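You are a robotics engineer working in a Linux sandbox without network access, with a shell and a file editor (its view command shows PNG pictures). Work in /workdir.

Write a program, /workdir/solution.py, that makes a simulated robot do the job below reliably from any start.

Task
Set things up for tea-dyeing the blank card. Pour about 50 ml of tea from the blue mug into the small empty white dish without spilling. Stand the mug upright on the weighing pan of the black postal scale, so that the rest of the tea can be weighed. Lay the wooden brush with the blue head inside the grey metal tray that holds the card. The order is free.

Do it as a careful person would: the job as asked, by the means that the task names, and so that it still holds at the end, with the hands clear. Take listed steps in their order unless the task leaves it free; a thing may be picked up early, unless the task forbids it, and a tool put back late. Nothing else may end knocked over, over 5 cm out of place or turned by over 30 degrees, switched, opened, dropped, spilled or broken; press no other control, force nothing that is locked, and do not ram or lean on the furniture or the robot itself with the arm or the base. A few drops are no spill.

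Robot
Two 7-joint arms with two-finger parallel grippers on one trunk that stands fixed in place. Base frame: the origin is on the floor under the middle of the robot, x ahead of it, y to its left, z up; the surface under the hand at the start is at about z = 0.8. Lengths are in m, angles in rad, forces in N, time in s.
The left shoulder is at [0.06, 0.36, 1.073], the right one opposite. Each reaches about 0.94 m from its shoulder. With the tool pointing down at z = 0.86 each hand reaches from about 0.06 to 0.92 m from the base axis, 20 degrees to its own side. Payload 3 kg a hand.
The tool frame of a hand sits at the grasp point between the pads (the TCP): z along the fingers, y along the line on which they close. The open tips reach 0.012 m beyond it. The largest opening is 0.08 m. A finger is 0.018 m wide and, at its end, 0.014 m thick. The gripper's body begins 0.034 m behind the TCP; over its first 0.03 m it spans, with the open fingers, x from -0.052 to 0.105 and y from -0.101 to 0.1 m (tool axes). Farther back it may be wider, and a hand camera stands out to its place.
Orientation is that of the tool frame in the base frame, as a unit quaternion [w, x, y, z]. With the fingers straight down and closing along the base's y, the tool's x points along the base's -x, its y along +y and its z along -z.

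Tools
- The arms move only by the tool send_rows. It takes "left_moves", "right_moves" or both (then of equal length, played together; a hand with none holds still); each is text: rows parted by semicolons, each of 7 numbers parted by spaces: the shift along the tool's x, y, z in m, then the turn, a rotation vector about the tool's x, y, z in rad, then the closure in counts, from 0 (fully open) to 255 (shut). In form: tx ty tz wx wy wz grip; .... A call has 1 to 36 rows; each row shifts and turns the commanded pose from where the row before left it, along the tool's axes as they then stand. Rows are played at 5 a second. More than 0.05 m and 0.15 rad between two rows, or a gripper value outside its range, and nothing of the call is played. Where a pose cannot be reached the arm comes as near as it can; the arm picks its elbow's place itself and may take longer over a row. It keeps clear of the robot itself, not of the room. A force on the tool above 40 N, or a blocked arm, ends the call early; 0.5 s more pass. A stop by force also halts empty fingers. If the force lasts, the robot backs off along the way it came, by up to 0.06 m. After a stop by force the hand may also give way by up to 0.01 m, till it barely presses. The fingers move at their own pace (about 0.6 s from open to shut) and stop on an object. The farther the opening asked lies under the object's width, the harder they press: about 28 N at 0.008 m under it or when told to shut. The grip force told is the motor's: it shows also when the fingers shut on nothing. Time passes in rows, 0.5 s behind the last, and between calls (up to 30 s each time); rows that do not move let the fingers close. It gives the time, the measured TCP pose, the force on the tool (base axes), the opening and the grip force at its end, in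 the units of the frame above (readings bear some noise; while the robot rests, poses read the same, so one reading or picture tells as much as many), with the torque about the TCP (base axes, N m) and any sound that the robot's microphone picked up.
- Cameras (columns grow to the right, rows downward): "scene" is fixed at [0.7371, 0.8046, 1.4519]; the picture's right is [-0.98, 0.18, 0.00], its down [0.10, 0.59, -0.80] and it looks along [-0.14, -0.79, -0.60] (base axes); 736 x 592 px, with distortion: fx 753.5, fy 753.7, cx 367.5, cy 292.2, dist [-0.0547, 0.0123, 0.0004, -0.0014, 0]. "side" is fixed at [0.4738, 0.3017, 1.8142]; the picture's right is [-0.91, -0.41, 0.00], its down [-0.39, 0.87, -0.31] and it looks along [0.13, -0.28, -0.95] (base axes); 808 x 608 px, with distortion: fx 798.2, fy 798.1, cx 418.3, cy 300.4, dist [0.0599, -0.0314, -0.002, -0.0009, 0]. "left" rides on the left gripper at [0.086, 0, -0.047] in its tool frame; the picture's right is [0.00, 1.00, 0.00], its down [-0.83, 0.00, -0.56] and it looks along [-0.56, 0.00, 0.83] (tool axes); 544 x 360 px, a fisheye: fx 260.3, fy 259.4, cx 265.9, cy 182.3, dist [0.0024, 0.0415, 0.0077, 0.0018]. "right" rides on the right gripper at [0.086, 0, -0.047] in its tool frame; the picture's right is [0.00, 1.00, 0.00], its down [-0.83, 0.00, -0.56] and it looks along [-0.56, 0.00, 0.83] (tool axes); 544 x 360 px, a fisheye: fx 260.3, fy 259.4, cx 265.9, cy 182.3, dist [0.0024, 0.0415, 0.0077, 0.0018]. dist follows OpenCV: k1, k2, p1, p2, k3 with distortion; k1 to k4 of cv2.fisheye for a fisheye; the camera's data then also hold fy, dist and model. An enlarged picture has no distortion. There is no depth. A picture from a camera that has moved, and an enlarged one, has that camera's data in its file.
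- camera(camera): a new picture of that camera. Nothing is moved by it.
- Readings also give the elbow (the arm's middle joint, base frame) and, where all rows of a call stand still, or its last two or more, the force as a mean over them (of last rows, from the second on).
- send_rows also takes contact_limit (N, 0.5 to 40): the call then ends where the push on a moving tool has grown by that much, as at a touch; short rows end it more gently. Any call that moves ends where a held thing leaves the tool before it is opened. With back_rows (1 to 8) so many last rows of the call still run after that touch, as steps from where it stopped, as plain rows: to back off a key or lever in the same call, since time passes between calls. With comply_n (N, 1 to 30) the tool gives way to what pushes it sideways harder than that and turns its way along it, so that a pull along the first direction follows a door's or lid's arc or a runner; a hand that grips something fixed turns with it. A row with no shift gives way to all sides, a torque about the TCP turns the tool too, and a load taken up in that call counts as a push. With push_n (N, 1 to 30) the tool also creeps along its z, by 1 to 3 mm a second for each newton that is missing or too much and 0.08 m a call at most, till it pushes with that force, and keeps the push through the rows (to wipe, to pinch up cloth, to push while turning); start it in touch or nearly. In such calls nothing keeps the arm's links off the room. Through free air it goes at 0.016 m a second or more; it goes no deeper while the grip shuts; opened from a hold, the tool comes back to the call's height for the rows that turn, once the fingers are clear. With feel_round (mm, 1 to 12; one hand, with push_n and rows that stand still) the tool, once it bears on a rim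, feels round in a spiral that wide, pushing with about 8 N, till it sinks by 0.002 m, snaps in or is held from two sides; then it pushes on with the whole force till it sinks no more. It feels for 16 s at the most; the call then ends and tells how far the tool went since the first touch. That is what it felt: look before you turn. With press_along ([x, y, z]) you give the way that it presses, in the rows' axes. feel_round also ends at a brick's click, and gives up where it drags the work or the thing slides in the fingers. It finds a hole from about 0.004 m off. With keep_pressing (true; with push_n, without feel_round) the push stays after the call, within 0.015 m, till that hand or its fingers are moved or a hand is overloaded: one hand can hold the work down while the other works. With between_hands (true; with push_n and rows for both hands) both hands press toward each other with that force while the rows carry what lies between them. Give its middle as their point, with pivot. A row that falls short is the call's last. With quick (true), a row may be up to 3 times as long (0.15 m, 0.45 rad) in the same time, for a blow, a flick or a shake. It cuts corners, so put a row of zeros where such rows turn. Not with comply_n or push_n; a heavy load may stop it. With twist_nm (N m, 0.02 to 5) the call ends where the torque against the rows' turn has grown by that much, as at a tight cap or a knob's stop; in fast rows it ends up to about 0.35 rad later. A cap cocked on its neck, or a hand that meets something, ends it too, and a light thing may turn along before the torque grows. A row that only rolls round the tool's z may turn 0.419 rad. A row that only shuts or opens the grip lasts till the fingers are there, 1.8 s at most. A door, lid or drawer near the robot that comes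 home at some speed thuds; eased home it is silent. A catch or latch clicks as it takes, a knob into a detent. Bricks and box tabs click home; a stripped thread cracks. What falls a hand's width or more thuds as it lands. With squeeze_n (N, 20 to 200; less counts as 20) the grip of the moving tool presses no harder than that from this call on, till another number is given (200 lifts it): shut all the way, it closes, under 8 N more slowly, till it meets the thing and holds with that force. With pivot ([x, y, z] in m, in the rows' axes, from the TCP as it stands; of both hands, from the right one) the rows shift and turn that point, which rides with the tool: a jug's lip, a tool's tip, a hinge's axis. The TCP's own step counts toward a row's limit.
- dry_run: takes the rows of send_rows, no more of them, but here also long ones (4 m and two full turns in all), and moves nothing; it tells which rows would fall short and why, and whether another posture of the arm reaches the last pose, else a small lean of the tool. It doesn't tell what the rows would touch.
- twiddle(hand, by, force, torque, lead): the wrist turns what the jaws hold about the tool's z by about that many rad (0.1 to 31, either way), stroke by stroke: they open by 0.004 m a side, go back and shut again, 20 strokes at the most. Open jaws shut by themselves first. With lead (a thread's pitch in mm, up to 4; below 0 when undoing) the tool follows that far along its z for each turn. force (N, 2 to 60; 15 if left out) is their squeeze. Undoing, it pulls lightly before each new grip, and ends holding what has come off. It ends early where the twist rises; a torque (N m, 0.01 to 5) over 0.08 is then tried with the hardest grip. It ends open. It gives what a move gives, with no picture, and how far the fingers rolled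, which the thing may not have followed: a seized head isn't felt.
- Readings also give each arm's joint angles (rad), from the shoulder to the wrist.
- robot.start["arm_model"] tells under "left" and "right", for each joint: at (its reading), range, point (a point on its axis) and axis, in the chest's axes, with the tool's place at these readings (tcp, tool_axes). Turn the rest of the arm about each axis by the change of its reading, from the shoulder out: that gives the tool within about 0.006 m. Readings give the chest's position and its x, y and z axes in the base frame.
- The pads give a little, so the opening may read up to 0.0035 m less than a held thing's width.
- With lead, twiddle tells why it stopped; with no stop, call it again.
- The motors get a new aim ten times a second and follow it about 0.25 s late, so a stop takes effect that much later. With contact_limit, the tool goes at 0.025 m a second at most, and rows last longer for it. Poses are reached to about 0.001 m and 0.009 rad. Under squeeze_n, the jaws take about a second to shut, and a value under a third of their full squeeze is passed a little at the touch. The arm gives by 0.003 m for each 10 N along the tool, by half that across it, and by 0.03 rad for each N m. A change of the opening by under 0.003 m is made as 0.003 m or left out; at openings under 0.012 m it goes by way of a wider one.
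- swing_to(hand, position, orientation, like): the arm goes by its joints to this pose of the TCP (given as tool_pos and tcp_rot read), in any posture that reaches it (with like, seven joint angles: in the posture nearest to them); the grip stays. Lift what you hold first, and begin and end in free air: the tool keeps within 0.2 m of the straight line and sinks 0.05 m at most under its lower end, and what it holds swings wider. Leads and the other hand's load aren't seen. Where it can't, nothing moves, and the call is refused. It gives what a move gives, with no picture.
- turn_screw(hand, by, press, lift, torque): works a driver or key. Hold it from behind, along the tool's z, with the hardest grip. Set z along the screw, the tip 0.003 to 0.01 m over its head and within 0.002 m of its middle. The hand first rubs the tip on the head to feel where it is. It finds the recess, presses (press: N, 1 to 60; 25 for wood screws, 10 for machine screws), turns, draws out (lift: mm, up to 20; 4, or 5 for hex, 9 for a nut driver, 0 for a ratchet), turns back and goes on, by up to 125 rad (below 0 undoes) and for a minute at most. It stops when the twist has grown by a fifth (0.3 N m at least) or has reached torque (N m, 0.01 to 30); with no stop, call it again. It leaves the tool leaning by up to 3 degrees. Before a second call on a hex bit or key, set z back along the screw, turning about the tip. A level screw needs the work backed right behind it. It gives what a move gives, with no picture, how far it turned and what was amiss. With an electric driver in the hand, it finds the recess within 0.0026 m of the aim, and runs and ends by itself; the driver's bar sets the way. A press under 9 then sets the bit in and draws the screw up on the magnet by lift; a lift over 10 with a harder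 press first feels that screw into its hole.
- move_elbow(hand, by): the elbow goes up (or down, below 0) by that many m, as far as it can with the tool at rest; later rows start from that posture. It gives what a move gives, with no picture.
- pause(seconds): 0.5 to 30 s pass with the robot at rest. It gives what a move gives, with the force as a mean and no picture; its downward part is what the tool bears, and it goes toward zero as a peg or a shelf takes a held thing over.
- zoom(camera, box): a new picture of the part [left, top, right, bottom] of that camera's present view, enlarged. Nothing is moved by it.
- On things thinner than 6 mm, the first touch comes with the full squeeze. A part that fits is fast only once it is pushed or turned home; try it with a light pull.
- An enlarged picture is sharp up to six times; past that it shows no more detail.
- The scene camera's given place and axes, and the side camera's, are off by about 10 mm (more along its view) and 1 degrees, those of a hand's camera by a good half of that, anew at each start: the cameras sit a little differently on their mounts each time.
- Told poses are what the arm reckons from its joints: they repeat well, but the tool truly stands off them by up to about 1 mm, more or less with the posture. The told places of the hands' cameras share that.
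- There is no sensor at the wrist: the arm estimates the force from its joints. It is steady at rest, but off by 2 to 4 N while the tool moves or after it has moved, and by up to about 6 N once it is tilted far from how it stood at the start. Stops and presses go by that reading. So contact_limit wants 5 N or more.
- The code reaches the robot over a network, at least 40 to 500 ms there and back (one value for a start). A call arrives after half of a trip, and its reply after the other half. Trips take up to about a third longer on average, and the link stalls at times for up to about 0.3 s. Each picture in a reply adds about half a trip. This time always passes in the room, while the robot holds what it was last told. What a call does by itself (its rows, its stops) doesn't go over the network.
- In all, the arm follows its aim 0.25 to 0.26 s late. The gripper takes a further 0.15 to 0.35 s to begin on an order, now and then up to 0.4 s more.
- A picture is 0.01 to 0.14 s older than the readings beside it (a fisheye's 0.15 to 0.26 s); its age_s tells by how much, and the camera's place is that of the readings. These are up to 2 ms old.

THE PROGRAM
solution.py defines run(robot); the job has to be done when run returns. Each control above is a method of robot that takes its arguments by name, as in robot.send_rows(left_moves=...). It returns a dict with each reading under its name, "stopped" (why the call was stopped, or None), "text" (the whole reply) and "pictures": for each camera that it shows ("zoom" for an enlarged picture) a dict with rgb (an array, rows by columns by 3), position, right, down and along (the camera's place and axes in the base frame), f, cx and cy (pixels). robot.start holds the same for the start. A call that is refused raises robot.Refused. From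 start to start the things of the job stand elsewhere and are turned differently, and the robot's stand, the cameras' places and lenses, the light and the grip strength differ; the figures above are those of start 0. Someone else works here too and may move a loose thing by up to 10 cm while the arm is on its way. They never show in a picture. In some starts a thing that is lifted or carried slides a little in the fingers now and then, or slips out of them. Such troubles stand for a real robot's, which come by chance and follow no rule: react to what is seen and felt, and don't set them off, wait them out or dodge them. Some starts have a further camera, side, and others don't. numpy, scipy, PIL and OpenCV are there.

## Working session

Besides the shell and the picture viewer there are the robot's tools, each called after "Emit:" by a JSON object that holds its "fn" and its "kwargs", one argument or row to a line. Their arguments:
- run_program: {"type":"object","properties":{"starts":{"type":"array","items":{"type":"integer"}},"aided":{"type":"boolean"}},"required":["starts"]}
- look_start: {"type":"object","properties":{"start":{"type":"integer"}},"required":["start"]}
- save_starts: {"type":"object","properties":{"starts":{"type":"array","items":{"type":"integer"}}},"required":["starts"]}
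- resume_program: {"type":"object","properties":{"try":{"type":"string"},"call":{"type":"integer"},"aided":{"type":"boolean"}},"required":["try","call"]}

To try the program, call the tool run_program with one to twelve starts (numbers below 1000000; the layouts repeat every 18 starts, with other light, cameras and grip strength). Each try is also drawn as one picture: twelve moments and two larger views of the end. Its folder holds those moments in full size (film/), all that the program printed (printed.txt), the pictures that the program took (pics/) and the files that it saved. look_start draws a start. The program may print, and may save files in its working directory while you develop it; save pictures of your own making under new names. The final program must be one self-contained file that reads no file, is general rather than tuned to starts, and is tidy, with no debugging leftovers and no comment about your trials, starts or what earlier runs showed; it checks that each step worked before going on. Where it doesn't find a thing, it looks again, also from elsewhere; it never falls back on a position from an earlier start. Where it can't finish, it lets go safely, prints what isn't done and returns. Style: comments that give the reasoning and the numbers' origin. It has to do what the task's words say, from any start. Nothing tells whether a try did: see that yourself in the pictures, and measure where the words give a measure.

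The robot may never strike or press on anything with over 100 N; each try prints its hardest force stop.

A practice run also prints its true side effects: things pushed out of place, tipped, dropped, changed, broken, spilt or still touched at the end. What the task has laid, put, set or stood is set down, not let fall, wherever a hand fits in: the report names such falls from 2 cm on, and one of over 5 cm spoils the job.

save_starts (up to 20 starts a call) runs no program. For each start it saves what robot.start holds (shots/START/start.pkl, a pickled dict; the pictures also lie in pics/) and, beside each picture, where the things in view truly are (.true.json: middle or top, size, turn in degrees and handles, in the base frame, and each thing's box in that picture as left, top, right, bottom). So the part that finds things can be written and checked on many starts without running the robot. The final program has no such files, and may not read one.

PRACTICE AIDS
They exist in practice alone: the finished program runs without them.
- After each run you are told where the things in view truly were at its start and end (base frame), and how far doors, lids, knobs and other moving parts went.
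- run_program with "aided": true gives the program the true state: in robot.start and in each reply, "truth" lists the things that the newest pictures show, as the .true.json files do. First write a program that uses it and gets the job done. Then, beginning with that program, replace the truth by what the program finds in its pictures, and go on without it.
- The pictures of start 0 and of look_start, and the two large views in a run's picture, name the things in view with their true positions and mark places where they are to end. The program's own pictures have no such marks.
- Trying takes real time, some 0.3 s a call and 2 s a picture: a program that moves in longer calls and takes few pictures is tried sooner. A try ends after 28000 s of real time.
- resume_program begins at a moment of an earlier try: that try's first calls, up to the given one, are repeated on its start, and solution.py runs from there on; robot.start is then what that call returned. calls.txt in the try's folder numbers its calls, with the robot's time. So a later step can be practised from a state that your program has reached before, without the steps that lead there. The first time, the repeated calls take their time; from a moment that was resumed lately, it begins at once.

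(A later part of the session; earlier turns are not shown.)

View /workdir/dev/m.png

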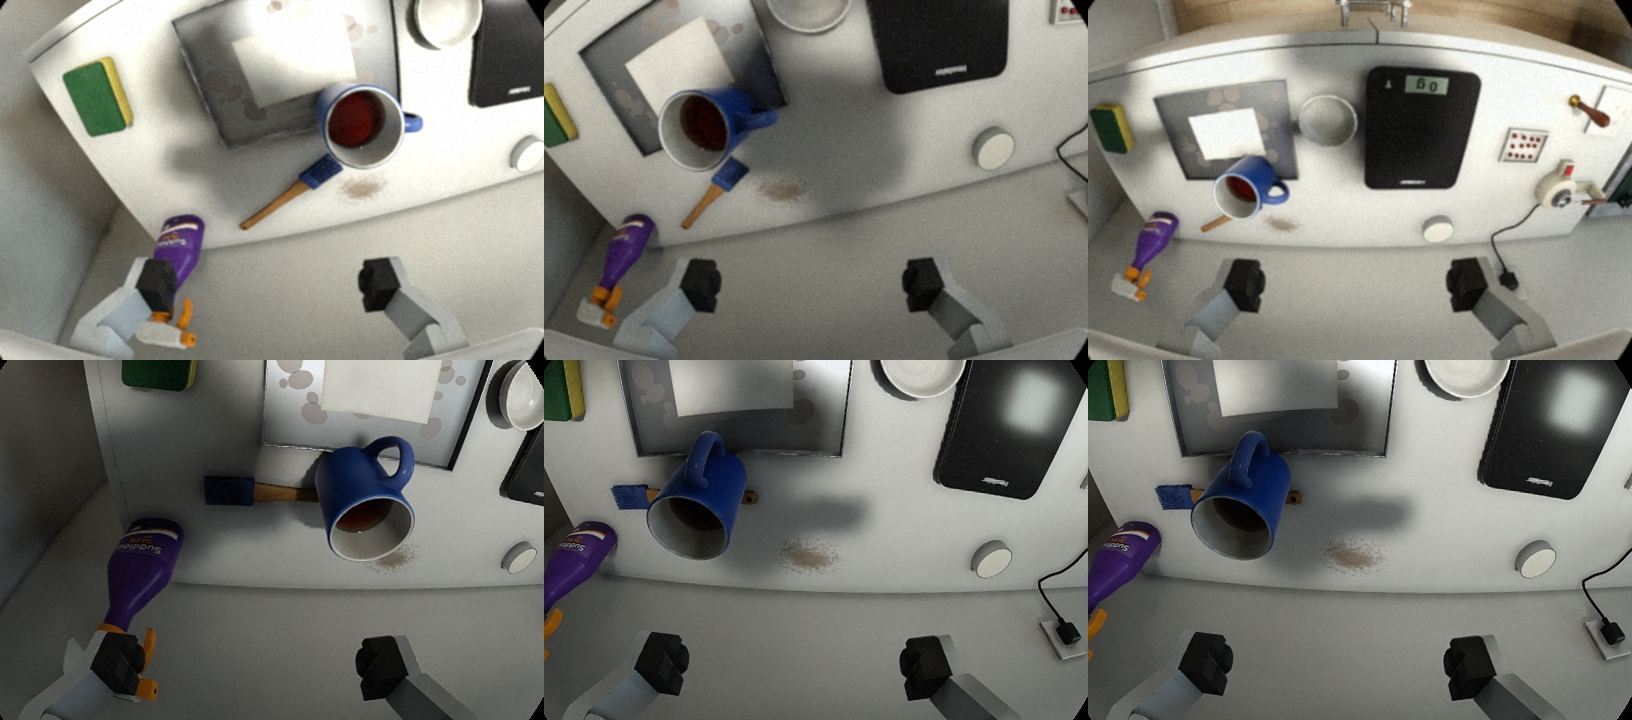

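```bash
cd /workdir/dev; ls; wc -l src/*; cat src/g_room.py
```

```text
base0.py
bl.sh
build.sh
cal1.py
common.py
disp.py
dl.sh
e1.py
e2.py
e3.py
e4.py
e5.py
e6.py
e7.py
ed.py
exp
fake.py
fin.py
final_v1.py
final_v2.py
final_v3.py
g1.py
gx.sh
hand.png
lg.sh
lib.py
log.txt
m.png
m2.png
mont.py
montr.py
scene0.png
scene1.png
scene2.png
sim1.py
sm.py
src
src_v1
src_v10
src_v11
src_v12
src_v2
src_v3
src_v4
src_v5
src_v6
src_v7
src_v8
src_v9
t1.py
t10.py
t11.py
t12.py
t13.py
t14.py
t15.py
t16.py
t17.pkl
t17.py
t18.py
t19.py
t2.py
t20.py
t21.py
t22.py
t23.py
t24.py
t25.py
t3.py
t30.pkl
t30.py
t31.py
t32.py
t4.py
t5.py
t6.py
t7.py
t8.py
t9.py
t_find.py
top.png
x.sh
    70 src/a_head.py
   136 src/b_view.py
    65 src/c_cal.py
   361 src/d_find.py
   177 src/e_close.py
   174 src/f_arm.py
   327 src/g_room.py
   335 src/h_mug.py
   356 src/i_brush.py
    31 src/j_run.py
    37 src/z_dev.py
  2069 total
# ------------------------------------------------------------------ the counter and the ways over it

SHELF_Z, SHELF_DEPTH = 1.43, 0.24
# Where the hands look over the counter from, in turn: x, y (mirrored for the right hand), z, pitch.
LOOKOUTS = [(0.48, 0.17, 1.12, 0.1), (0.58, 0.22, 1.06, -0.15), (0.44, 0.28, 1.04, 0.3), (0.62, 0.15, 1.08, 0.05)]
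# Where a hand waits, by its side; on the right the room ends sooner.
REST = {1: (0.38, 0.45, 1.12), -1: (0.38, -0.30, 1.12)}
# Loads are carried just clear of what lies below, so that one that slips doesn't fall far,
# and in legs, so that the hold can be checked on the way.
CARRY_GAP, CARRY_SPEED = 0.013, 0.13
# The brush's legs are the shorter: when it tips in the fingers, its far end sinks by more than the gap.
MUG_LEG, BRUSH_LEG = 0.16, 0.06
LOW = 0.05                  # a load goes over things up to this height, and round taller ones


def penalty(margin, least, ample):
    """0 for an ample margin, rising to 1 at the least one that will do; infinite below that."""
    return np.inf if margin < least else (max(ample - margin, 0.0) / (ample - least)) ** 2


def least_costly(options):
    """The best of tuples that begin with their cost."""
    return min(options, key=lambda one: one[0])


class Room:
    """What is known about the counter, and the hands' moves and looks above it."""

    def __init__(self, robot):
        self.robot = robot
        self.arms = [Arm(robot, "left"), Arm(robot, "right")]
        self.old_views = [arm.view_of(robot.start["pictures"][arm.name]) for arm in self.arms]
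        self.wall = np.inf
        self.scale = self.tray = self.dish = self.mug = self.brush = None
        self.bystanders = {}
        self.fixed_mounts = {}      # for the fixed cameras that have seen the dish: how they sit
        self.hard_to_see = set()    # things that were in their place though a loaded hand didn't see them
        self.mug_may_lean = False   # since it slipped, or was let go over an edge

    def things(self, but=None):
        known = [self.scale, self.tray, self.dish, self.mug, self.brush, *itertools.chain(*self.bystanders.values())]
        if self.mug is not None and self.mug is not but:
            # Its handle, on either side: straight before the body and straight behind it look alike.
            known.append(Thing(self.mug.place, self.mug.yaw, (0.12, 0.0), 0.02))
        return [thing for thing in known if thing is not None and thing is not but]

    def clearance(self, points, but=None):
        """The least gap between a cloud of points (or each of many) and the wall, the shelf or a thing."""
        to_wall = self.wall - points[..., 0]
        gaps = np.minimum(to_wall, np.maximum(SHELF_Z - points[..., 2], to_wall - SHELF_DEPTH))
        for thing in self.things(but):
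            gaps = np.minimum(gaps, thing.gaps(points))
        return gaps.min(-1)

    def room_round(self, arm, pose):
        """The least gap round an empty hand in a pose (or each of many), the waiting hand counted in."""
        points, other = placed(pose, np.vstack([HAND, finger_points(arm.width)])), REST[-arm.side]
        to_other = np.maximum(level_distance(points, other) - 0.115, other[2] - 0.02 - points[..., 2])
        return np.minimum(self.clearance(points), to_other.min(-1))

    def ground(self, points, margin=0.012, but=None):
        """For each point, the z of the counter or of the highest low thing within `margin` of it."""
        tops = np.full(points.shape[:-1], COUNTER_Z)
        for thing in self.things(but):
            if thing.top < COUNTER_Z + LOW:
                tops = np.maximum(tops, thing.top * (thing.beside(points) < margin))
        return tops

    def on_counter(self, survey, near=None):
        """The cells of the counter's top; with `near`, those to which it may have been moved."""
        ahead = survey.cells[..., 0]
        cells = (ahead < self.wall + 0.004) & (ahead > self.wall - COUNTER_DEPTH)
        return cells if near is None else cells & (level_distance(survey.cells, near.place) < near.size[0] / 2 + 0.15)

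    def travel(self, arm, goal):
        """Move an empty hand: straight if that is clear, else by way of poses higher up and further back."""
        arm.raise_elbow()
        ways = [[goal]] + [[frame(shift) @ arm.pose, frame(shift) @ goal, goal]
                           for shift in ((-0.01, 0, 0.05), (-0.04, 0, 0.10), (-0.14, 0, 0.10))]

        def room_along(way):
            poses = np.array([pose for pair in zip([arm.pose, *way], way) for pose in glide(*pair)])
            return min(self.room_round(arm, poses).min(), 0.025)

        rooms = np.array([room_along(way) for way in ways])
        if rooms[0] < rooms.max() - 0.003: print("detour", np.round(rooms, 3))  #DEV
        return all(arm.go(pose) for pose in ways[np.argmax(rooms > rooms.max() - 0.003)])

    def low_way(self, arm, goal, bow, delay):
        """A way for the load to over a goal, bowed to one side, that turns only after a share `delay` of it.

        Gives its cost; rows of the distance gone, the load's x, y, z and its yaw; and the distances
        at which the load is about to pass over an edge.
        """
        start, shares = arm.load_pose(), np.linspace(0, 1, 25)
        shift = (goal - start)[:3, 3] * (1, 1, 0)
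        places = start[:3, 3] + np.outer(shares, shift) + np.outer(4 * bow * shares * (1 - shares), np.cross(UP, shift))
        spin = wrap(tool_yaw(goal @ np.linalg.inv(arm.held))) - wrap(tool_yaw(arm.pose))
        spin += wrap(bearing(goal[:3, 0]) - bearing(start[:3, 0]) - spin)
        yaws = bearing(start[:3, 0]) + spin * np.maximum(shares - delay, 0) / (1 - delay)
        # A turn counts as the way of a point 0.2 m out.
        gone = np.cumsum(np.r_[0.0, np.hypot(level_distance(places[1:], places[:-1]), 0.2 * np.diff(yaws))] + 1e-6)
        load = placed(level_pose(places, yaws), np.vstack(arm.shape))
        lifts = CARRY_GAP + (self.ground(load) - load[..., 2]).max(1)
        edges = gone[np.diff(lifts, prepend=0.0) > 0.004]
        lifts = (lifts - 0.7 * np.abs(gone - gone[:, None])).max(1)
        places[:, 2] += lifts
        load[..., 2] += lifts[:, None]
        tools = level_pose(places, yaws)[2::2] @ np.linalg.inv(arm.held)
        margins = np.array([self.clearance(placed(tools, HAND)), self.clearance(load[2::2]), arm.spare_reach(tools),
                            places[2::2, 0] - 0.03 - (self.wall - COUNTER_DEPTH)])
        height = load[1:, :, 2].min(1) - COUNTER_Z - CARRY_GAP
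        cost = gone[-1] + 40 * np.diff(gone) @ height + 30 * np.maximum(0.01 - margins, 0).sum()
        return cost, np.column_stack([gone, places, yaws]), edges

    def carry(self, arm, goal, holds):
        """Take the load, upright, to over a pose. False if it is stopped, or holds() fails after a leg.

        What holds() notes of the load's pose and shape in the hand is made up for in the next leg.
        """
        _, way, edges = least_costly(self.low_way(arm, goal, bow, delay)
                                     for delay in (0.0, 0.4) for bow in (0.0, -0.2, 0.2, -0.4, 0.4))
        # A load that has sunk in the fingers would shove what it is to pass over, so legs end before edges.
        ends, lowest = [0.0], np.vstack(arm.shape)[:, 2].min()
        for mark in sorted({*edges, way[-1, 0]}):
            ends.extend(np.linspace(ends[-1], mark, int((mark - ends[-1]) / arm.leg) + 2)[1:])
        for begin, length in zip(ends, np.diff(ends)):
            gone = begin + length * np.r_[0.0, eased(length / CARRY_SPEED), 1.0]
            rows = np.array([np.interp(gone, way[:, 0], column) for column in way.T[1:]]).T
            rows[:, 2] += lowest - np.vstack(arm.shape)[:, 2].min()
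            first, *poses = level_pose(rows[:, :3], rows[:, 3]) @ np.linalg.inv(arm.held)
            done = arm.play(glide(arm.pose, first, 0.06) + poses)
            print("leg", arm.last["t"], round(length, 3), np.round(arm.pose[:3, 3], 3), arm.width)  #DEV
            if not (holds() and done):
                return False
        return True

    def free_place(self, arm):
        """The nearest upright pose of the load with bare counter under and around it, else where it came from."""
        start = level_pose(arm.load_pose()[:3, 3], bearing(arm.load_pose()[:3, 0]))
        steps = np.arange(-0.2, 0.201, 0.02)
        for shift in sorted(itertools.product(steps, steps, [0.0]), key=np.linalg.norm):
            pose = frame(shift) @ start
            load, tool = placed(pose, np.vstack(arm.shape)), pose @ np.linalg.inv(arm.held)
            bare = self.ground(load).max() == COUNTER_Z and load[:, 0].min() > self.wall - COUNTER_DEPTH + 0.03
            if bare and arm.spare_reach(tool) > 0.003 and self.clearance(np.vstack([load, placed(tool, HAND)])) > 0.004:
                return pose
        return arm.source

    def carry_aside(self, arm, holds, missed=None, spots=()):
        """Take the load to over the nearest of a bare place, where it came from, and these `spots`.

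        `missed` is a thing that wasn't seen in its place, and so may be anywhere within 0.1 m of it.
        """
        if missed is not None:
            missed.radius += 0.1
        here = arm.load_pose()[:3, 3]
        goal = min([self.free_place(arm), arm.source, *spots], key=lambda spot: level_distance(spot[:3, 3], here))
        if holds():
            self.carry(arm, goal, holds)
        if missed is not None:
            missed.radius -= 0.1

    def rest(self, arm):
        pose = tool_pose(REST[arm.side], 0.0, 0.1)
        if arm.held is None and level_distance(arm.pose[:3, 3], pose[:3, 3]) > 0.02:
            self.travel(arm, pose)

    def make_way(self, arm):
        """Take the other hand out of this one's way."""
        for other in self.arms:
            if other is not arm:
                self.rest(other)

    def cheapest(self, options):
        """Of (cost, arm, poses, ...), the cheapest whose poses the arm really reaches; or None."""
        for option in sorted((one for one in options if np.isfinite(one[0])), key=lambda one: one[0])[:40:3]:
            self.make_way(option[1])
            if option[1].can_play(option[2]):
                return option
        return None

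    def survey(self, *wanted):
        """Find all things anew, looking from one place after another till the wanted ones are seen."""
        missing = wanted
        for x, y, z, pitch in LOOKOUTS:
            # The hand that is further out goes first, so that the two don't meet.
            for arm in sorted(self.arms, key=lambda one: -one.pose[0, 3]):
                self.travel(arm, tool_pose((x, arm.side * y, z), 0.0, pitch))
            views, earlier = [arm.look() for arm in self.arms], self.old_views
            # Earlier pictures fill in what the fingers hide, but mislead if something was moved since.
            for chosen in [views + earlier, views] if earlier else [views]:
                seen = self.interpret(Survey(chosen), views, "dish" in missing)
                missing = [name for name in missing if name not in seen]
                if not missing:
                    self.old_views = []
                    return
            self.old_views = views
        self.old_views = []
        raise Trouble("not found: " + ", ".join(missing))

    def interpret(self, survey, views, with_dish):
        """Note what a survey shows, and give the names of the things seen. `views` are the hands' present ones."""
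        if not np.isfinite(self.wall):
            self.wall = find_wall(survey)
        counter = self.on_counter(survey)
        self.bystanders.update(find_bystanders(survey, counter))
        scale = find_scale(survey, counter, self.scale)
        seen = {"scale": scale, "tray": find_tray(survey, counter, scale or self.scale),
                "mug": find_mug(survey, counter, scale or self.scale, self.mug_may_lean),
                "brush": find_brush(survey, counter)}
        # The two cameras may disagree by more than the width of the brush's handle.
        for view in views:
            seen["brush"] = seen["brush"] or find_brush(Survey([view]), counter)
        bare = counter & survey.off([scale, seen["tray"], seen["mug"], *self.bystanders.get("green", [])], 0.01)
        # Other round things can pass for the white dish on the map, but not in an enlarged picture.
        for ring in find_rings(survey, bare, DISH_RIDGE, DISH_HEIGHT) if with_dish else []:
            rim = circle_outline(ring.place, DISH_RADIUS)[0]
            arm, view = max(zip(self.arms, views), key=lambda pair: in_sight(pair[1], rim).mean()
                            - level_distance(pair[1].position, ring.place))
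            seen["dish"] = confirm_dish(arm.zoom(view, ring.place, 0.065), ring)
            if seen["dish"]:
                tins = find_rings(survey, bare & survey.off([seen["dish"]], 0.02), TIN_RADIUS, TIN_HEIGHT)
                self.bystanders["tin"] = [tin for tin in tins[:1] if tin.score > 0.25]
                break
        seen = {name: thing for name, thing in seen.items() if thing is not None}
        vars(self).update(seen)
        report(self, seen)  #DEV
        return seen

    def look_at(self, arm, place, height, aside=0.0):
        """A picture from `height` over a place and before it, as steep as the arm's reach allows."""
        options = []
        outward = bearing(place - arm.shoulder)
        for yaw, pitch, more in itertools.product(outward + np.radians(np.arange(-45, 46, 15)),
                                                  np.arange(0.1, 0.61, 0.1), (0.0, 0.04, 0.08)):
            # The place then lies between the picture's edge and the fingertips.
            slant = max(0.6, pitch + 0.38)
            eye = place + (height + more) * (UP - np.tan(slant) * heading(yaw)) + aside * heading(yaw + np.pi / 2)
            pose = tool_pose(eye, yaw, pitch) @ frame(-CAMERA_PLACE)
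            cost = (pitch + 0.3 * abs(yaw - outward / 2) + 10 * more + penalty(arm.spare_reach(pose), 0.005, 0.03)
                    + penalty(self.room_round(arm, pose), 0.012, 0.035))
            options.append((cost, arm, [pose]))
        best = self.cheapest(options)
        if best is None:
            raise Trouble("there is no place to look from")
        self.travel(arm, best[2][0])
        return arm.look()

    def find_again(self, arm, name, height, aside=0.0):
        """Look at a thing from close by, since someone may have moved it.

        If it isn't seen from two places, the whole counter is surveyed. Gives the picture in which
        it was found, else None.
        """
        thing = getattr(self, name)
        for higher, further in ((0.0, 0.0), (0.07, 0.05 * arm.side)):
            view = self.look_at(arm, thing.place, height + higher, aside + further)
            survey = Survey([view], thing)
            cells = self.on_counter(survey, thing)
            if name == "dish":
                dishes = (confirm_dish(arm.zoom(view, ring.place, 0.065), ring)
                          for ring in find_rings(survey, cells, DISH_RIDGE, DISH_HEIGHT))
                found = next(filter(None, dishes), None)
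            elif name == "brush":
                found = find_brush(survey, cells)
            elif name == "mug":
                found = find_mug(survey, cells, self.scale, False)
            else:
                found = {"tray": find_tray, "scale": find_scale}[name](survey, cells, self.scale)
            print("again", name, None if found is None else (np.round(found.place, 4), round(np.degrees(found.yaw)), round(float(found.score), 2)))  #DEV
            if found is not None:
                setattr(self, name, found)
                return view
        self.survey(name)
        return None

    def find_slipped_mug(self, arm):
        """Look at a mug that may lean from both sides, since one view doesn't tell its tilt. True if it is found."""
        views = [self.look_at(arm, self.mug.place, 0.19, aside) for aside in (-0.1, 0.1)]
        survey = Survey(views, self.mug)
        mug = find_mug(survey, self.on_counter(survey, self.mug), self.scale, True)
        if mug is None:
            self.survey("mug")
        else:
            self.mug, self.mug_may_lean = mug, mug.leans()
        return mug is not None

    def look_for_missed(self, arm, name, height):
        """Find a thing that a loaded hand didn't see in its place."""
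        before = getattr(self, name).place
        self.find_again(arm, name, height)
        if level_distance(before, getattr(self, name).place) < 0.01:
            self.hard_to_see.add(name)

    def align_fixed_cameras(self):
        """Their told places are off by up to 0.04 m at the counter; tie them to the dish, where they see it."""
        for camera in sorted({"scene", "side"} & set(self.robot.start["pictures"]) - set(self.fixed_mounts)):
            view = self.fixed_view(camera, 0.1)
            seen = view and confirm_dish(view, self.dish, 0.04)
            if seen:
                self.fixed_mounts[camera] = np.r_[(self.dish.place - seen.place) @ view.axes, np.zeros(3)]

    def fixed_view(self, camera, radius):
        """A fixed camera's enlarged picture of the dish's place, or None."""
        hiding = [cloud for arm in self.arms for cloud in arm.bulk()]
        view = View(self.robot.start["pictures"][camera], hiding, self.fixed_mounts.get(camera, np.zeros(6)))
        return view.zoom(self.robot, camera, self.dish.place, radius)

    def dish_in_place(self, arm, view, follow):
        """Whether the dish is still where it was, by the loaded hand's view or else by a fixed camera.

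        With `follow`, a small shift passes, and is noted.
        """
        seen = confirm_dish(arm.zoom(view, self.dish.place, 0.065), self.dish, least=4)
        for camera in self.fixed_mounts:
            if seen is None:
                view = self.fixed_view(camera, 0.065)
                seen = view and confirm_dish(view, self.dish, least=4)
        # A part of the rim tells its place to about 0.005 m, the whole of it better.
        if seen and level_distance(seen.place, self.dish.place) > 0.006:
            if not follow:
                return False
            self.dish = seen
        return seen is not None or "dish" in self.hard_to_see
```

```bash
cd /workdir/dev; cat src/h_mug.py
```

```text
# ------------------------------------------------------------------ the tea and the mug

POUR_ML = 50.0
POUR_SHORT_ML = 12.0        # if more than this is missing, the mug is poured from again
PINCH_OPENING = 0.033       # leaves 0.014 m to either side of the mug's wall
PINCH_DEPTH = 0.016         # deeper, and the tea would run against the gripper's body
# The mug may slide in the fingers. Down to the first depth the whole pads bear on its wall, which a
# pour needs; down to the second they hold it well enough to stand it on the pan.
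FIRM_DEPTH, LEAST_DEPTH = 0.007, 0.002
TIP_DEPTH = -0.002          # less deep, only the tips hold it, and it would be lost if it were carried on
# A tilt is counted in ml: how much less the mug holds, tilted so far, than is in it.
# A trickle creeps down the mug's wall, so the stream is started and cut off within a few rows.
POUR_ONSET = np.array([-32.0, -22.0, -4.0, 15.0, 28.0, 31.0])
POUR_CUTOFF = np.array([8.0, 28.0, 52.0, 72.0, 84.0, 88.0])
POUR_STEP = 3.6             # a row; 18 ml a second make a stream that lands within the dish
POUR_LAG = 15.5             # what then stands above the lip, and stays in the mug when it tips back
POUR_LEAD = 0.011           # of the lip past the dish's middle, since the stream clings and falls short


def mug_points(handle):
    """The mug's body and the pieces of its handle, as clouds of points in the mug's own frame."""
    angles = np.linspace(0, 2 * np.pi, 24, endpoint=False)
    body = np.vstack([MUG_RADIUS * heading(angles) - depth * UP for depth in np.linspace(0, MUG_HEIGHT, 5)])
    arc = heading(handle) * MUG_HANDLE[:, :1] + (MUG_HANDLE[:, 1:] - MUG_HEIGHT) * UP
    knots = arc[:, None] + 0.009 * np.vstack([np.eye(3), -np.eye(3)])
    return [body, *np.concatenate([knots[:-1], knots[1:]], 1)]


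def pouring_tilts(volume, amount):
    """The tilt for each row of a pour, from just short of the first drop back to there."""
    most = amount + POUR_LAG
    steady = np.linspace(POUR_ONSET[-1], most, round((most - POUR_ONSET[-1]) / POUR_STEP) + 1)
    return tilt_holding(volume - np.r_[POUR_ONSET[:-1], steady, most - POUR_CUTOFF])


class Pour:
    """The mug's poses in a pour toward `azimuth`: it tips over its foot from beside the dish."""

    def __init__(self, room, azimuth, tilts):
        self.room, self.azimuth, self.tilts = room, azimuth, tilts
        foot = room.dish.place + (POUR_LEAD - MUG_HEIGHT * np.sin(tilts[0]) - MUG_BODY) * heading(azimuth)
        self.ground = room.ground(foot, MUG_RADIUS + 0.015, room.dish)

    def mug(self, tilt):
        dish = self.room.dish.place
        lead = POUR_LEAD - MUG_HEIGHT * max(np.sin(self.tilts[0]) - np.sin(tilt), 0.0)
        rise = MUG_HEIGHT * np.cos(tilt)
        # As low as it goes: the wall 0.007 m over the dish's rim, the foot 0.01 m over the ground.
        over_dish = dish[2] + 0.007 + min(rise, (DISH_RADIUS + lead) / max(np.tan(tilt), 1e-6))
        lip = (*(dish + lead * heading(self.azimuth))[:2], max(over_dish, self.ground + 0.01 + rise))
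        return frame(lip, turn(self.azimuth * UP) @ turn([0.0, tilt, 0.0])) @ frame([-MUG_BODY, 0.0, 0.0])

    def tools(self, tilts, held):
        return [self.mug(tilt) @ np.linalg.inv(held) for tilt in tilts]

    def tipping(self, first, last, held):
        return self.tools(first + (last - first) * eased(abs(last - first) / 0.45), held)

    def stream(self, held, droop):
        """The tool's poses while the tea runs, for a mug that has drooped so far toward its lip.

        As the mug's middle passes under the fingers, its weight takes most of the droop back.
        """
        deepest = np.maximum.accumulate(self.tilts) - self.tilts[0]
        return self.tools(self.tilts + 0.75 * np.clip(droop, 0.0, 0.1) * deepest / deepest[-1], held)


class TeaJob:
    """Pours from the mug and stands it on the scale.

    The mug is too wide for the fingers, so they pinch its wall at the rim, and it is poured over
    the opposite side: that way its weight bears on the pads' faces and can't twist it between them.
    """

    def __init__(self, room):
        self.room = room
        self.volume = None      # ml in the mug, as last seen
        self.poured = 0.0       # ml that have gone into the dish
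        self.tipped = False     # whether the mug has been poured from since it was last looked into
        self.arm = None
        self.handle = 0.0       # the handle's direction in the held mug's frame, whose x points to the lip
        self.pinched = None     # the mug's pose in the tool frame before it was lifted
        self.pouring = False    # whether it was pinched to be poured from
        self.view = None        # the last picture of the held mug

    def missing(self):
        """The ml that are still to be poured."""
        return POUR_ML - self.poured if self.poured < POUR_ML - POUR_SHORT_ML else 0.0

    def pan(self):
        return self.room.scale.place + SCALE_PAN * heading(self.room.scale.yaw)

    def on_pan(self):
        """The pan is 0.14 m wide, so that near its middle the mug's foot is within its edge."""
        return self.room.mug and self.room.scale and level_distance(self.room.mug.place, self.pan()) < 0.033

    def standing_options(self, arm, held):
        """Ways to stand the mug on the pan, as (cost, arm, tool pose)."""
        options, tool = [], np.linalg.inv(held)
        outward = bearing(self.pan() - arm.shoulder)
        for yaw in outward + np.radians(np.arange(-60, 61, 15)):
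            for nearer in (0.0, 0.02):
                rim = self.pan() - nearer * heading(outward) + MUG_HEIGHT * UP
                pose = level_pose(rim, yaw - tool_yaw(tool)) @ tool
                cost = (0.3 * abs(yaw - outward) + 30 * nearer
                        + penalty(arm.spare_reach(raised(pose, 0.06)), 0.005, 0.03))
                options.append((cost, arm, [pose]))
        return options

    def pouring_options(self, arm, held, volume):
        """Ways to pour, as (cost, arm, tool poses, Pour). Across the arm the wrist turns most freely."""
        room, options = self.room, []
        tilts = pouring_tilts(volume, self.missing())
        outward = bearing(room.dish.place - arm.shoulder)
        for swing in np.radians([0, -15, 15, -30, 30, -50, 50]):
            pour = Pour(room, outward + swing + arm.side * np.pi / 2, tilts)
            poses = pour.tools([0.0, tilts[0], tilts.max()], held)
            cost = abs(swing) + penalty(min(map(arm.spare_reach, poses)), 0.01, 0.04)
            cost += penalty(min(room.clearance(placed(pose, HAND), room.mug) for pose in poses), 0.003, 0.015)
            options.append((cost, arm, poses, pour))
        return options

    def plan_pinch(self):
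        """The arm, its tool pose, the mug's pose in the tool, and whether it will be poured from that hold.

        Where the wall or the handle leaves no hold to pour from, or the mug leans so that its level
        can't be read, any hold will do to bring it onto the pan, which has room all round for a better one.
        """
        room, mug, carrying, pouring = self.room, self.room.mug, [], []
        volume = self.volume or held_volume(0.0) / 2
        freeboard = MUG_DEPTH * (1 - volume / held_volume(0.0))
        hand = np.vstack([HAND, finger_points(PINCH_OPENING)])
        for arm, side, pitch in itertools.product(room.arms, (1, -1), np.arange(0.1, 0.56, 0.05)):
            # The gripper's body stays off the rim, and the fingertips out of the tea.
            depth = min(PINCH_DEPTH, (0.034 - MUG_RADIUS * np.sin(pitch)) / np.cos(pitch) - 0.004,
                        max(freeboard - 0.017, 0.010))
            pinch = tool_pose([-MUG_GLAZE, 0.0, -depth], -side * np.pi / 2, pitch)
            held = np.linalg.inv(pinch)
            stand = least_costly(self.standing_options(arm, held))
            to_pour = self.missing() and side == arm.side and not mug.leans()
            pour = to_pour and least_costly(self.pouring_options(arm, held, volume))
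            for yaw in np.radians(np.arange(-80, 81, 5)):
                lip = yaw + side * np.pi / 2
                grasp = frame(mug.place, mug.lean @ turn(lip * UP)) @ pinch
                # The handle must be off the fingers and, in a pour, off the stream.
                handle = abs(np.degrees(wrap(mug.yaw - lip)))
                cost = (stand[0] + level_distance(arm.pose[:3, 3], mug.place) + pitch + 0.2 * abs(yaw)
                        + 50 * (PINCH_DEPTH - depth) + penalty(180 - handle, 34, 55)
                        + penalty(arm.spare_reach(raised(grasp, 0.06)), 0.003, 0.025))
                if np.isfinite(cost):
                    cost += penalty(room.clearance(placed(grasp, hand), mug), 0.004, 0.025)
                    poses = [grasp, raised(grasp, 0.06)]
                    carrying.append((cost, arm, poses + stand[2], held, False))
                    if pour:
                        cost += pour[0] + penalty(handle, 48, 70)
                        pouring.append((cost, arm, poses + pour[2] + stand[2], held, True))
        best = room.cheapest(pouring) or room.cheapest(carrying)
        if best is None:
            raise Trouble("neither hand can take hold of the mug")
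        print("pinch", best[1].name, round(best[0], 2), np.round(best[2][0][:3, 3], 3), np.round(best[2][0][:3, 2], 2), best[4])  #DEV
        return best[1], best[2][0], best[3], best[4]

    def measure(self):
        """Find the mug's exact place and, unless it leans, the ml it holds. False if that fails."""
        room = self.room
        arm = self.arm = self.arm or self.plan_pinch()[0]
        if room.mug_may_lean and not room.find_slipped_mug(arm):
            return False
        if room.mug.leans():
            return True
        for aside in (0.0, 0.05, -0.05):
            view = room.find_again(arm, "mug", 0.135, aside)
            if view is None:
                self.arm = None
                return False
            close = arm.zoom(view, room.mug.place - 0.01 * UP, 0.06)
            rim = fit_rim(close, room.mug)
            depth = None if rim is None else tea_depth(close, rim)
            if depth is not None:
                break
        else:
            return False
        room.mug.place[:2] = rim[:2]
        volume = held_volume(0.0) * (1 - depth / MUG_DEPTH)
        if self.tipped:
            self.poured += self.volume - volume
        elif self.volume is not None and volume < self.volume - POUR_SHORT_ML:
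            print(f"About {self.volume - volume:.0f} ml of tea were spilt.")
        self.volume, self.tipped = volume, False
        print("volume", round(self.volume, 1), "poured", round(self.poured, 1))  #DEV
        return True

    def pinch(self):
        """Take hold of the standing mug. False, with the hand clear again, if it isn't where it was."""
        room, mug = self.room, self.room.mug
        arm, grasp, held, self.pouring = self.plan_pinch()
        if self.on_pan() and not self.pouring:
            raise Trouble("neither hand can pour from the mug")
        standing = grasp @ held
        self.arm, self.handle = arm, wrap(mug.yaw - bearing(standing[:3, 0]))

        # The place of a leaning mug is known less well, so the fingers leave more room.
        spread, slack = (LEANING_SPREAD, 0.008) if mug.leans() else (STANDING_SPREAD, 0.0)
        opening, above = PINCH_OPENING + 2 * slack, frame(0.045 * standing[:3, 2]) @ grasp

        def in_place():
            seen, found = fit_mug(arm.look(), standing, self.handle, arm.pose[:3, 3], spread)
            return found > 0.5 and level_distance(seen[:3, 3], standing[:3, 3]) < 0.006 + slack

        arm.grip = grip_for(opening)
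        if room.travel(arm, above) and in_place() and arm.go(grasp, contact_limit=8.0) and in_place():
            arm.set_grip(SHUT)
            print("pinched", arm.width)  #DEV
            # The wall is 0.004 m thick, and the flat pads bridge its curve.
            if 0.002 < arm.width < 0.010:
                arm.take(standing, mug_points(self.handle), MUG_LEG)
                room.mug, self.pinched = None, arm.held
                return True
        self.withdraw(raised(above, 0.02), opening)
        return False

    def withdraw(self, pose, opening=PINCH_OPENING):
        self.arm.set_grip(grip_for(opening))
        self.arm.go(pose, speed=0.1)
        self.arm.set_grip(OPEN)

    def in_fingers(self):
        return self.arm.width > 0.002

    def depth(self):
        """How far the TCP is under the held mug's rim."""
        return -np.linalg.inv(self.arm.held)[2, 3]

    def hangs_well(self, depth):
        """Look how the mug hangs now; whether the fingers still hold it that deep."""
        arm = self.arm
        if not self.in_fingers():
            return False
        self.view, tcp = arm.look(), arm.pose[:3, 3]
        guess = slid_mug(self.view, arm.load_pose(), self.handle, tcp)
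        seen, found = fit_mug(self.view, guess, self.handle, tcp, HELD_SPREAD)
        if found < 0.5:
            return False
        arm.held = np.linalg.inv(arm.pose) @ seen
        self.view.hiding = arm.load()
        print('  held', arm.last["t"], np.round(np.linalg.inv(arm.held)[:3, 3] * 1000, 1), np.round(np.degrees(seen[2, :2]), 1), arm.width)  #DEV
        return self.depth() > depth

    def pour(self):
        """Pour what is missing. False, with nothing poured, if the mug has to be put down first."""
        room, arm = self.room, self.arm
        best = room.cheapest(self.pouring_options(arm, arm.held, self.volume))
        if best is None or not room.carry(arm, best[3].mug(0.0), lambda: self.hangs_well(FIRM_DEPTH)):
            return False
        # Past the upright mug and its handle, too little of the rim may show to correct the aim by.
        pour, seen = best[3], room.dish_in_place(arm, self.view, follow=False)
        poses = pour.tipping(0.0, pour.tilts[0], arm.held)
        firm = arm.play(glide(arm.pose, poses[0], 0.06) + poses + poses[-1:]) and self.hangs_well(FIRM_DEPTH - 0.003)
        # Tipped, the mug hides less of the dish, and the camera is nearer.
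        if firm and (seen or room.dish_in_place(arm, self.view, follow=True)):
            poses = pour.stream(arm.held, step_between(self.pinched, arm.held)[4])
            print("pour", arm.last["t"], np.round(np.degrees([pour.tilts[0], pour.tilts.max(), step_between(self.pinched, arm.held)[4]]), 1))  #DEV
            arm.play(glide(arm.pose, poses[0], 0.06, 0.3) + poses[1:])
            self.tipped = True
        if self.in_fingers():
            arm.play(pour.tipping(np.arccos(arm.load_pose()[2, 2]), 0.0, arm.held))
        if firm and not self.tipped:
            self.put_aside(room.dish)
            room.look_for_missed(arm, "dish", 0.2)
        return self.tipped

    def take_to_scale(self):
        """Carry the mug to over the pan. False if it has to be put down elsewhere first."""
        room, arm = self.room, self.arm
        best = self.hangs_well(LEAST_DEPTH) and room.cheapest(self.standing_options(arm, arm.held))
        if not (best and room.carry(arm, best[2][0] @ arm.held, lambda: self.hangs_well(LEAST_DEPTH))):
            return False
        if still_there(self.view, room.scale) or "scale" in room.hard_to_see:
            return True
        self.put_aside(room.scale)
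        room.look_for_missed(arm, "scale", 0.25)
        return False

    def put_aside(self, missed=None):
        """Stand the mug on the nearest bare place, or on the pan if that is nearer; if barely held, where it is."""
        room, arm = self.room, self.arm
        cost, _, (tool,) = least_costly(self.standing_options(arm, arm.held))
        on_pan = [tool @ arm.held] if np.isfinite(cost) and missed is not room.scale else []
        room.carry_aside(arm, lambda: self.in_fingers() and self.depth() > TIP_DEPTH, missed, on_pan)
        self.set_down()

    def set_down(self):
        """Lower the mug till its weight is borne, and let go."""
        room, arm = self.room, self.arm
        if self.in_fingers():
            arm.feel_down(0.05)
        mug, under, arm.held = arm.load_pose(), room.ground(arm.load()[0], 0.005), None
        room.mug_may_lean = not self.in_fingers() or np.ptp(under) > 0
        print("set", np.round(mug[:3, 3], 4), arm.last[arm.name + "_wrist_force"], arm.width)  #DEV
        self.withdraw(raised(arm.pose, 0.06))
        top = room.ground(mug[:3, 3], 0.0) + MUG_HEIGHT
        room.mug = Thing((*mug[:2, 3], top), bearing(mug[:3, 0]) + self.handle, radius=MUG_RADIUS)

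    def let_go(self):
        if self.arm is not None and self.arm.held is not None:
            self.put_aside()

    def undone(self):
        """What is left to do, by what was last seen."""
        left = [f"{self.missing():.0f} ml of tea are not poured"] if self.missing() else []
        return left if self.on_pan() else left + ["the mug is not on the scale"]

    def do(self):
        room = self.room
        if room.dish is None or room.mug is None or room.scale is None:
            room.survey("mug", "dish", "scale")
            room.align_fixed_cameras()
        for _ in range(12):
            if not self.measure():
                continue
            if not self.undone():
                room.find_again(self.arm, "scale", 0.25)
                if not self.undone():
                    dev_display(self)  #DEV
                    return
            if self.missing():
                room.align_fixed_cameras()
            if not self.pinch():
                continue
            self.arm.go(raised(self.arm.pose, CARRY_GAP), speed=0.04)
            if (not self.pouring or (self.hangs_well(FIRM_DEPTH) and self.pour())) and self.take_to_scale():
                self.set_down()
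            self.let_go()
```

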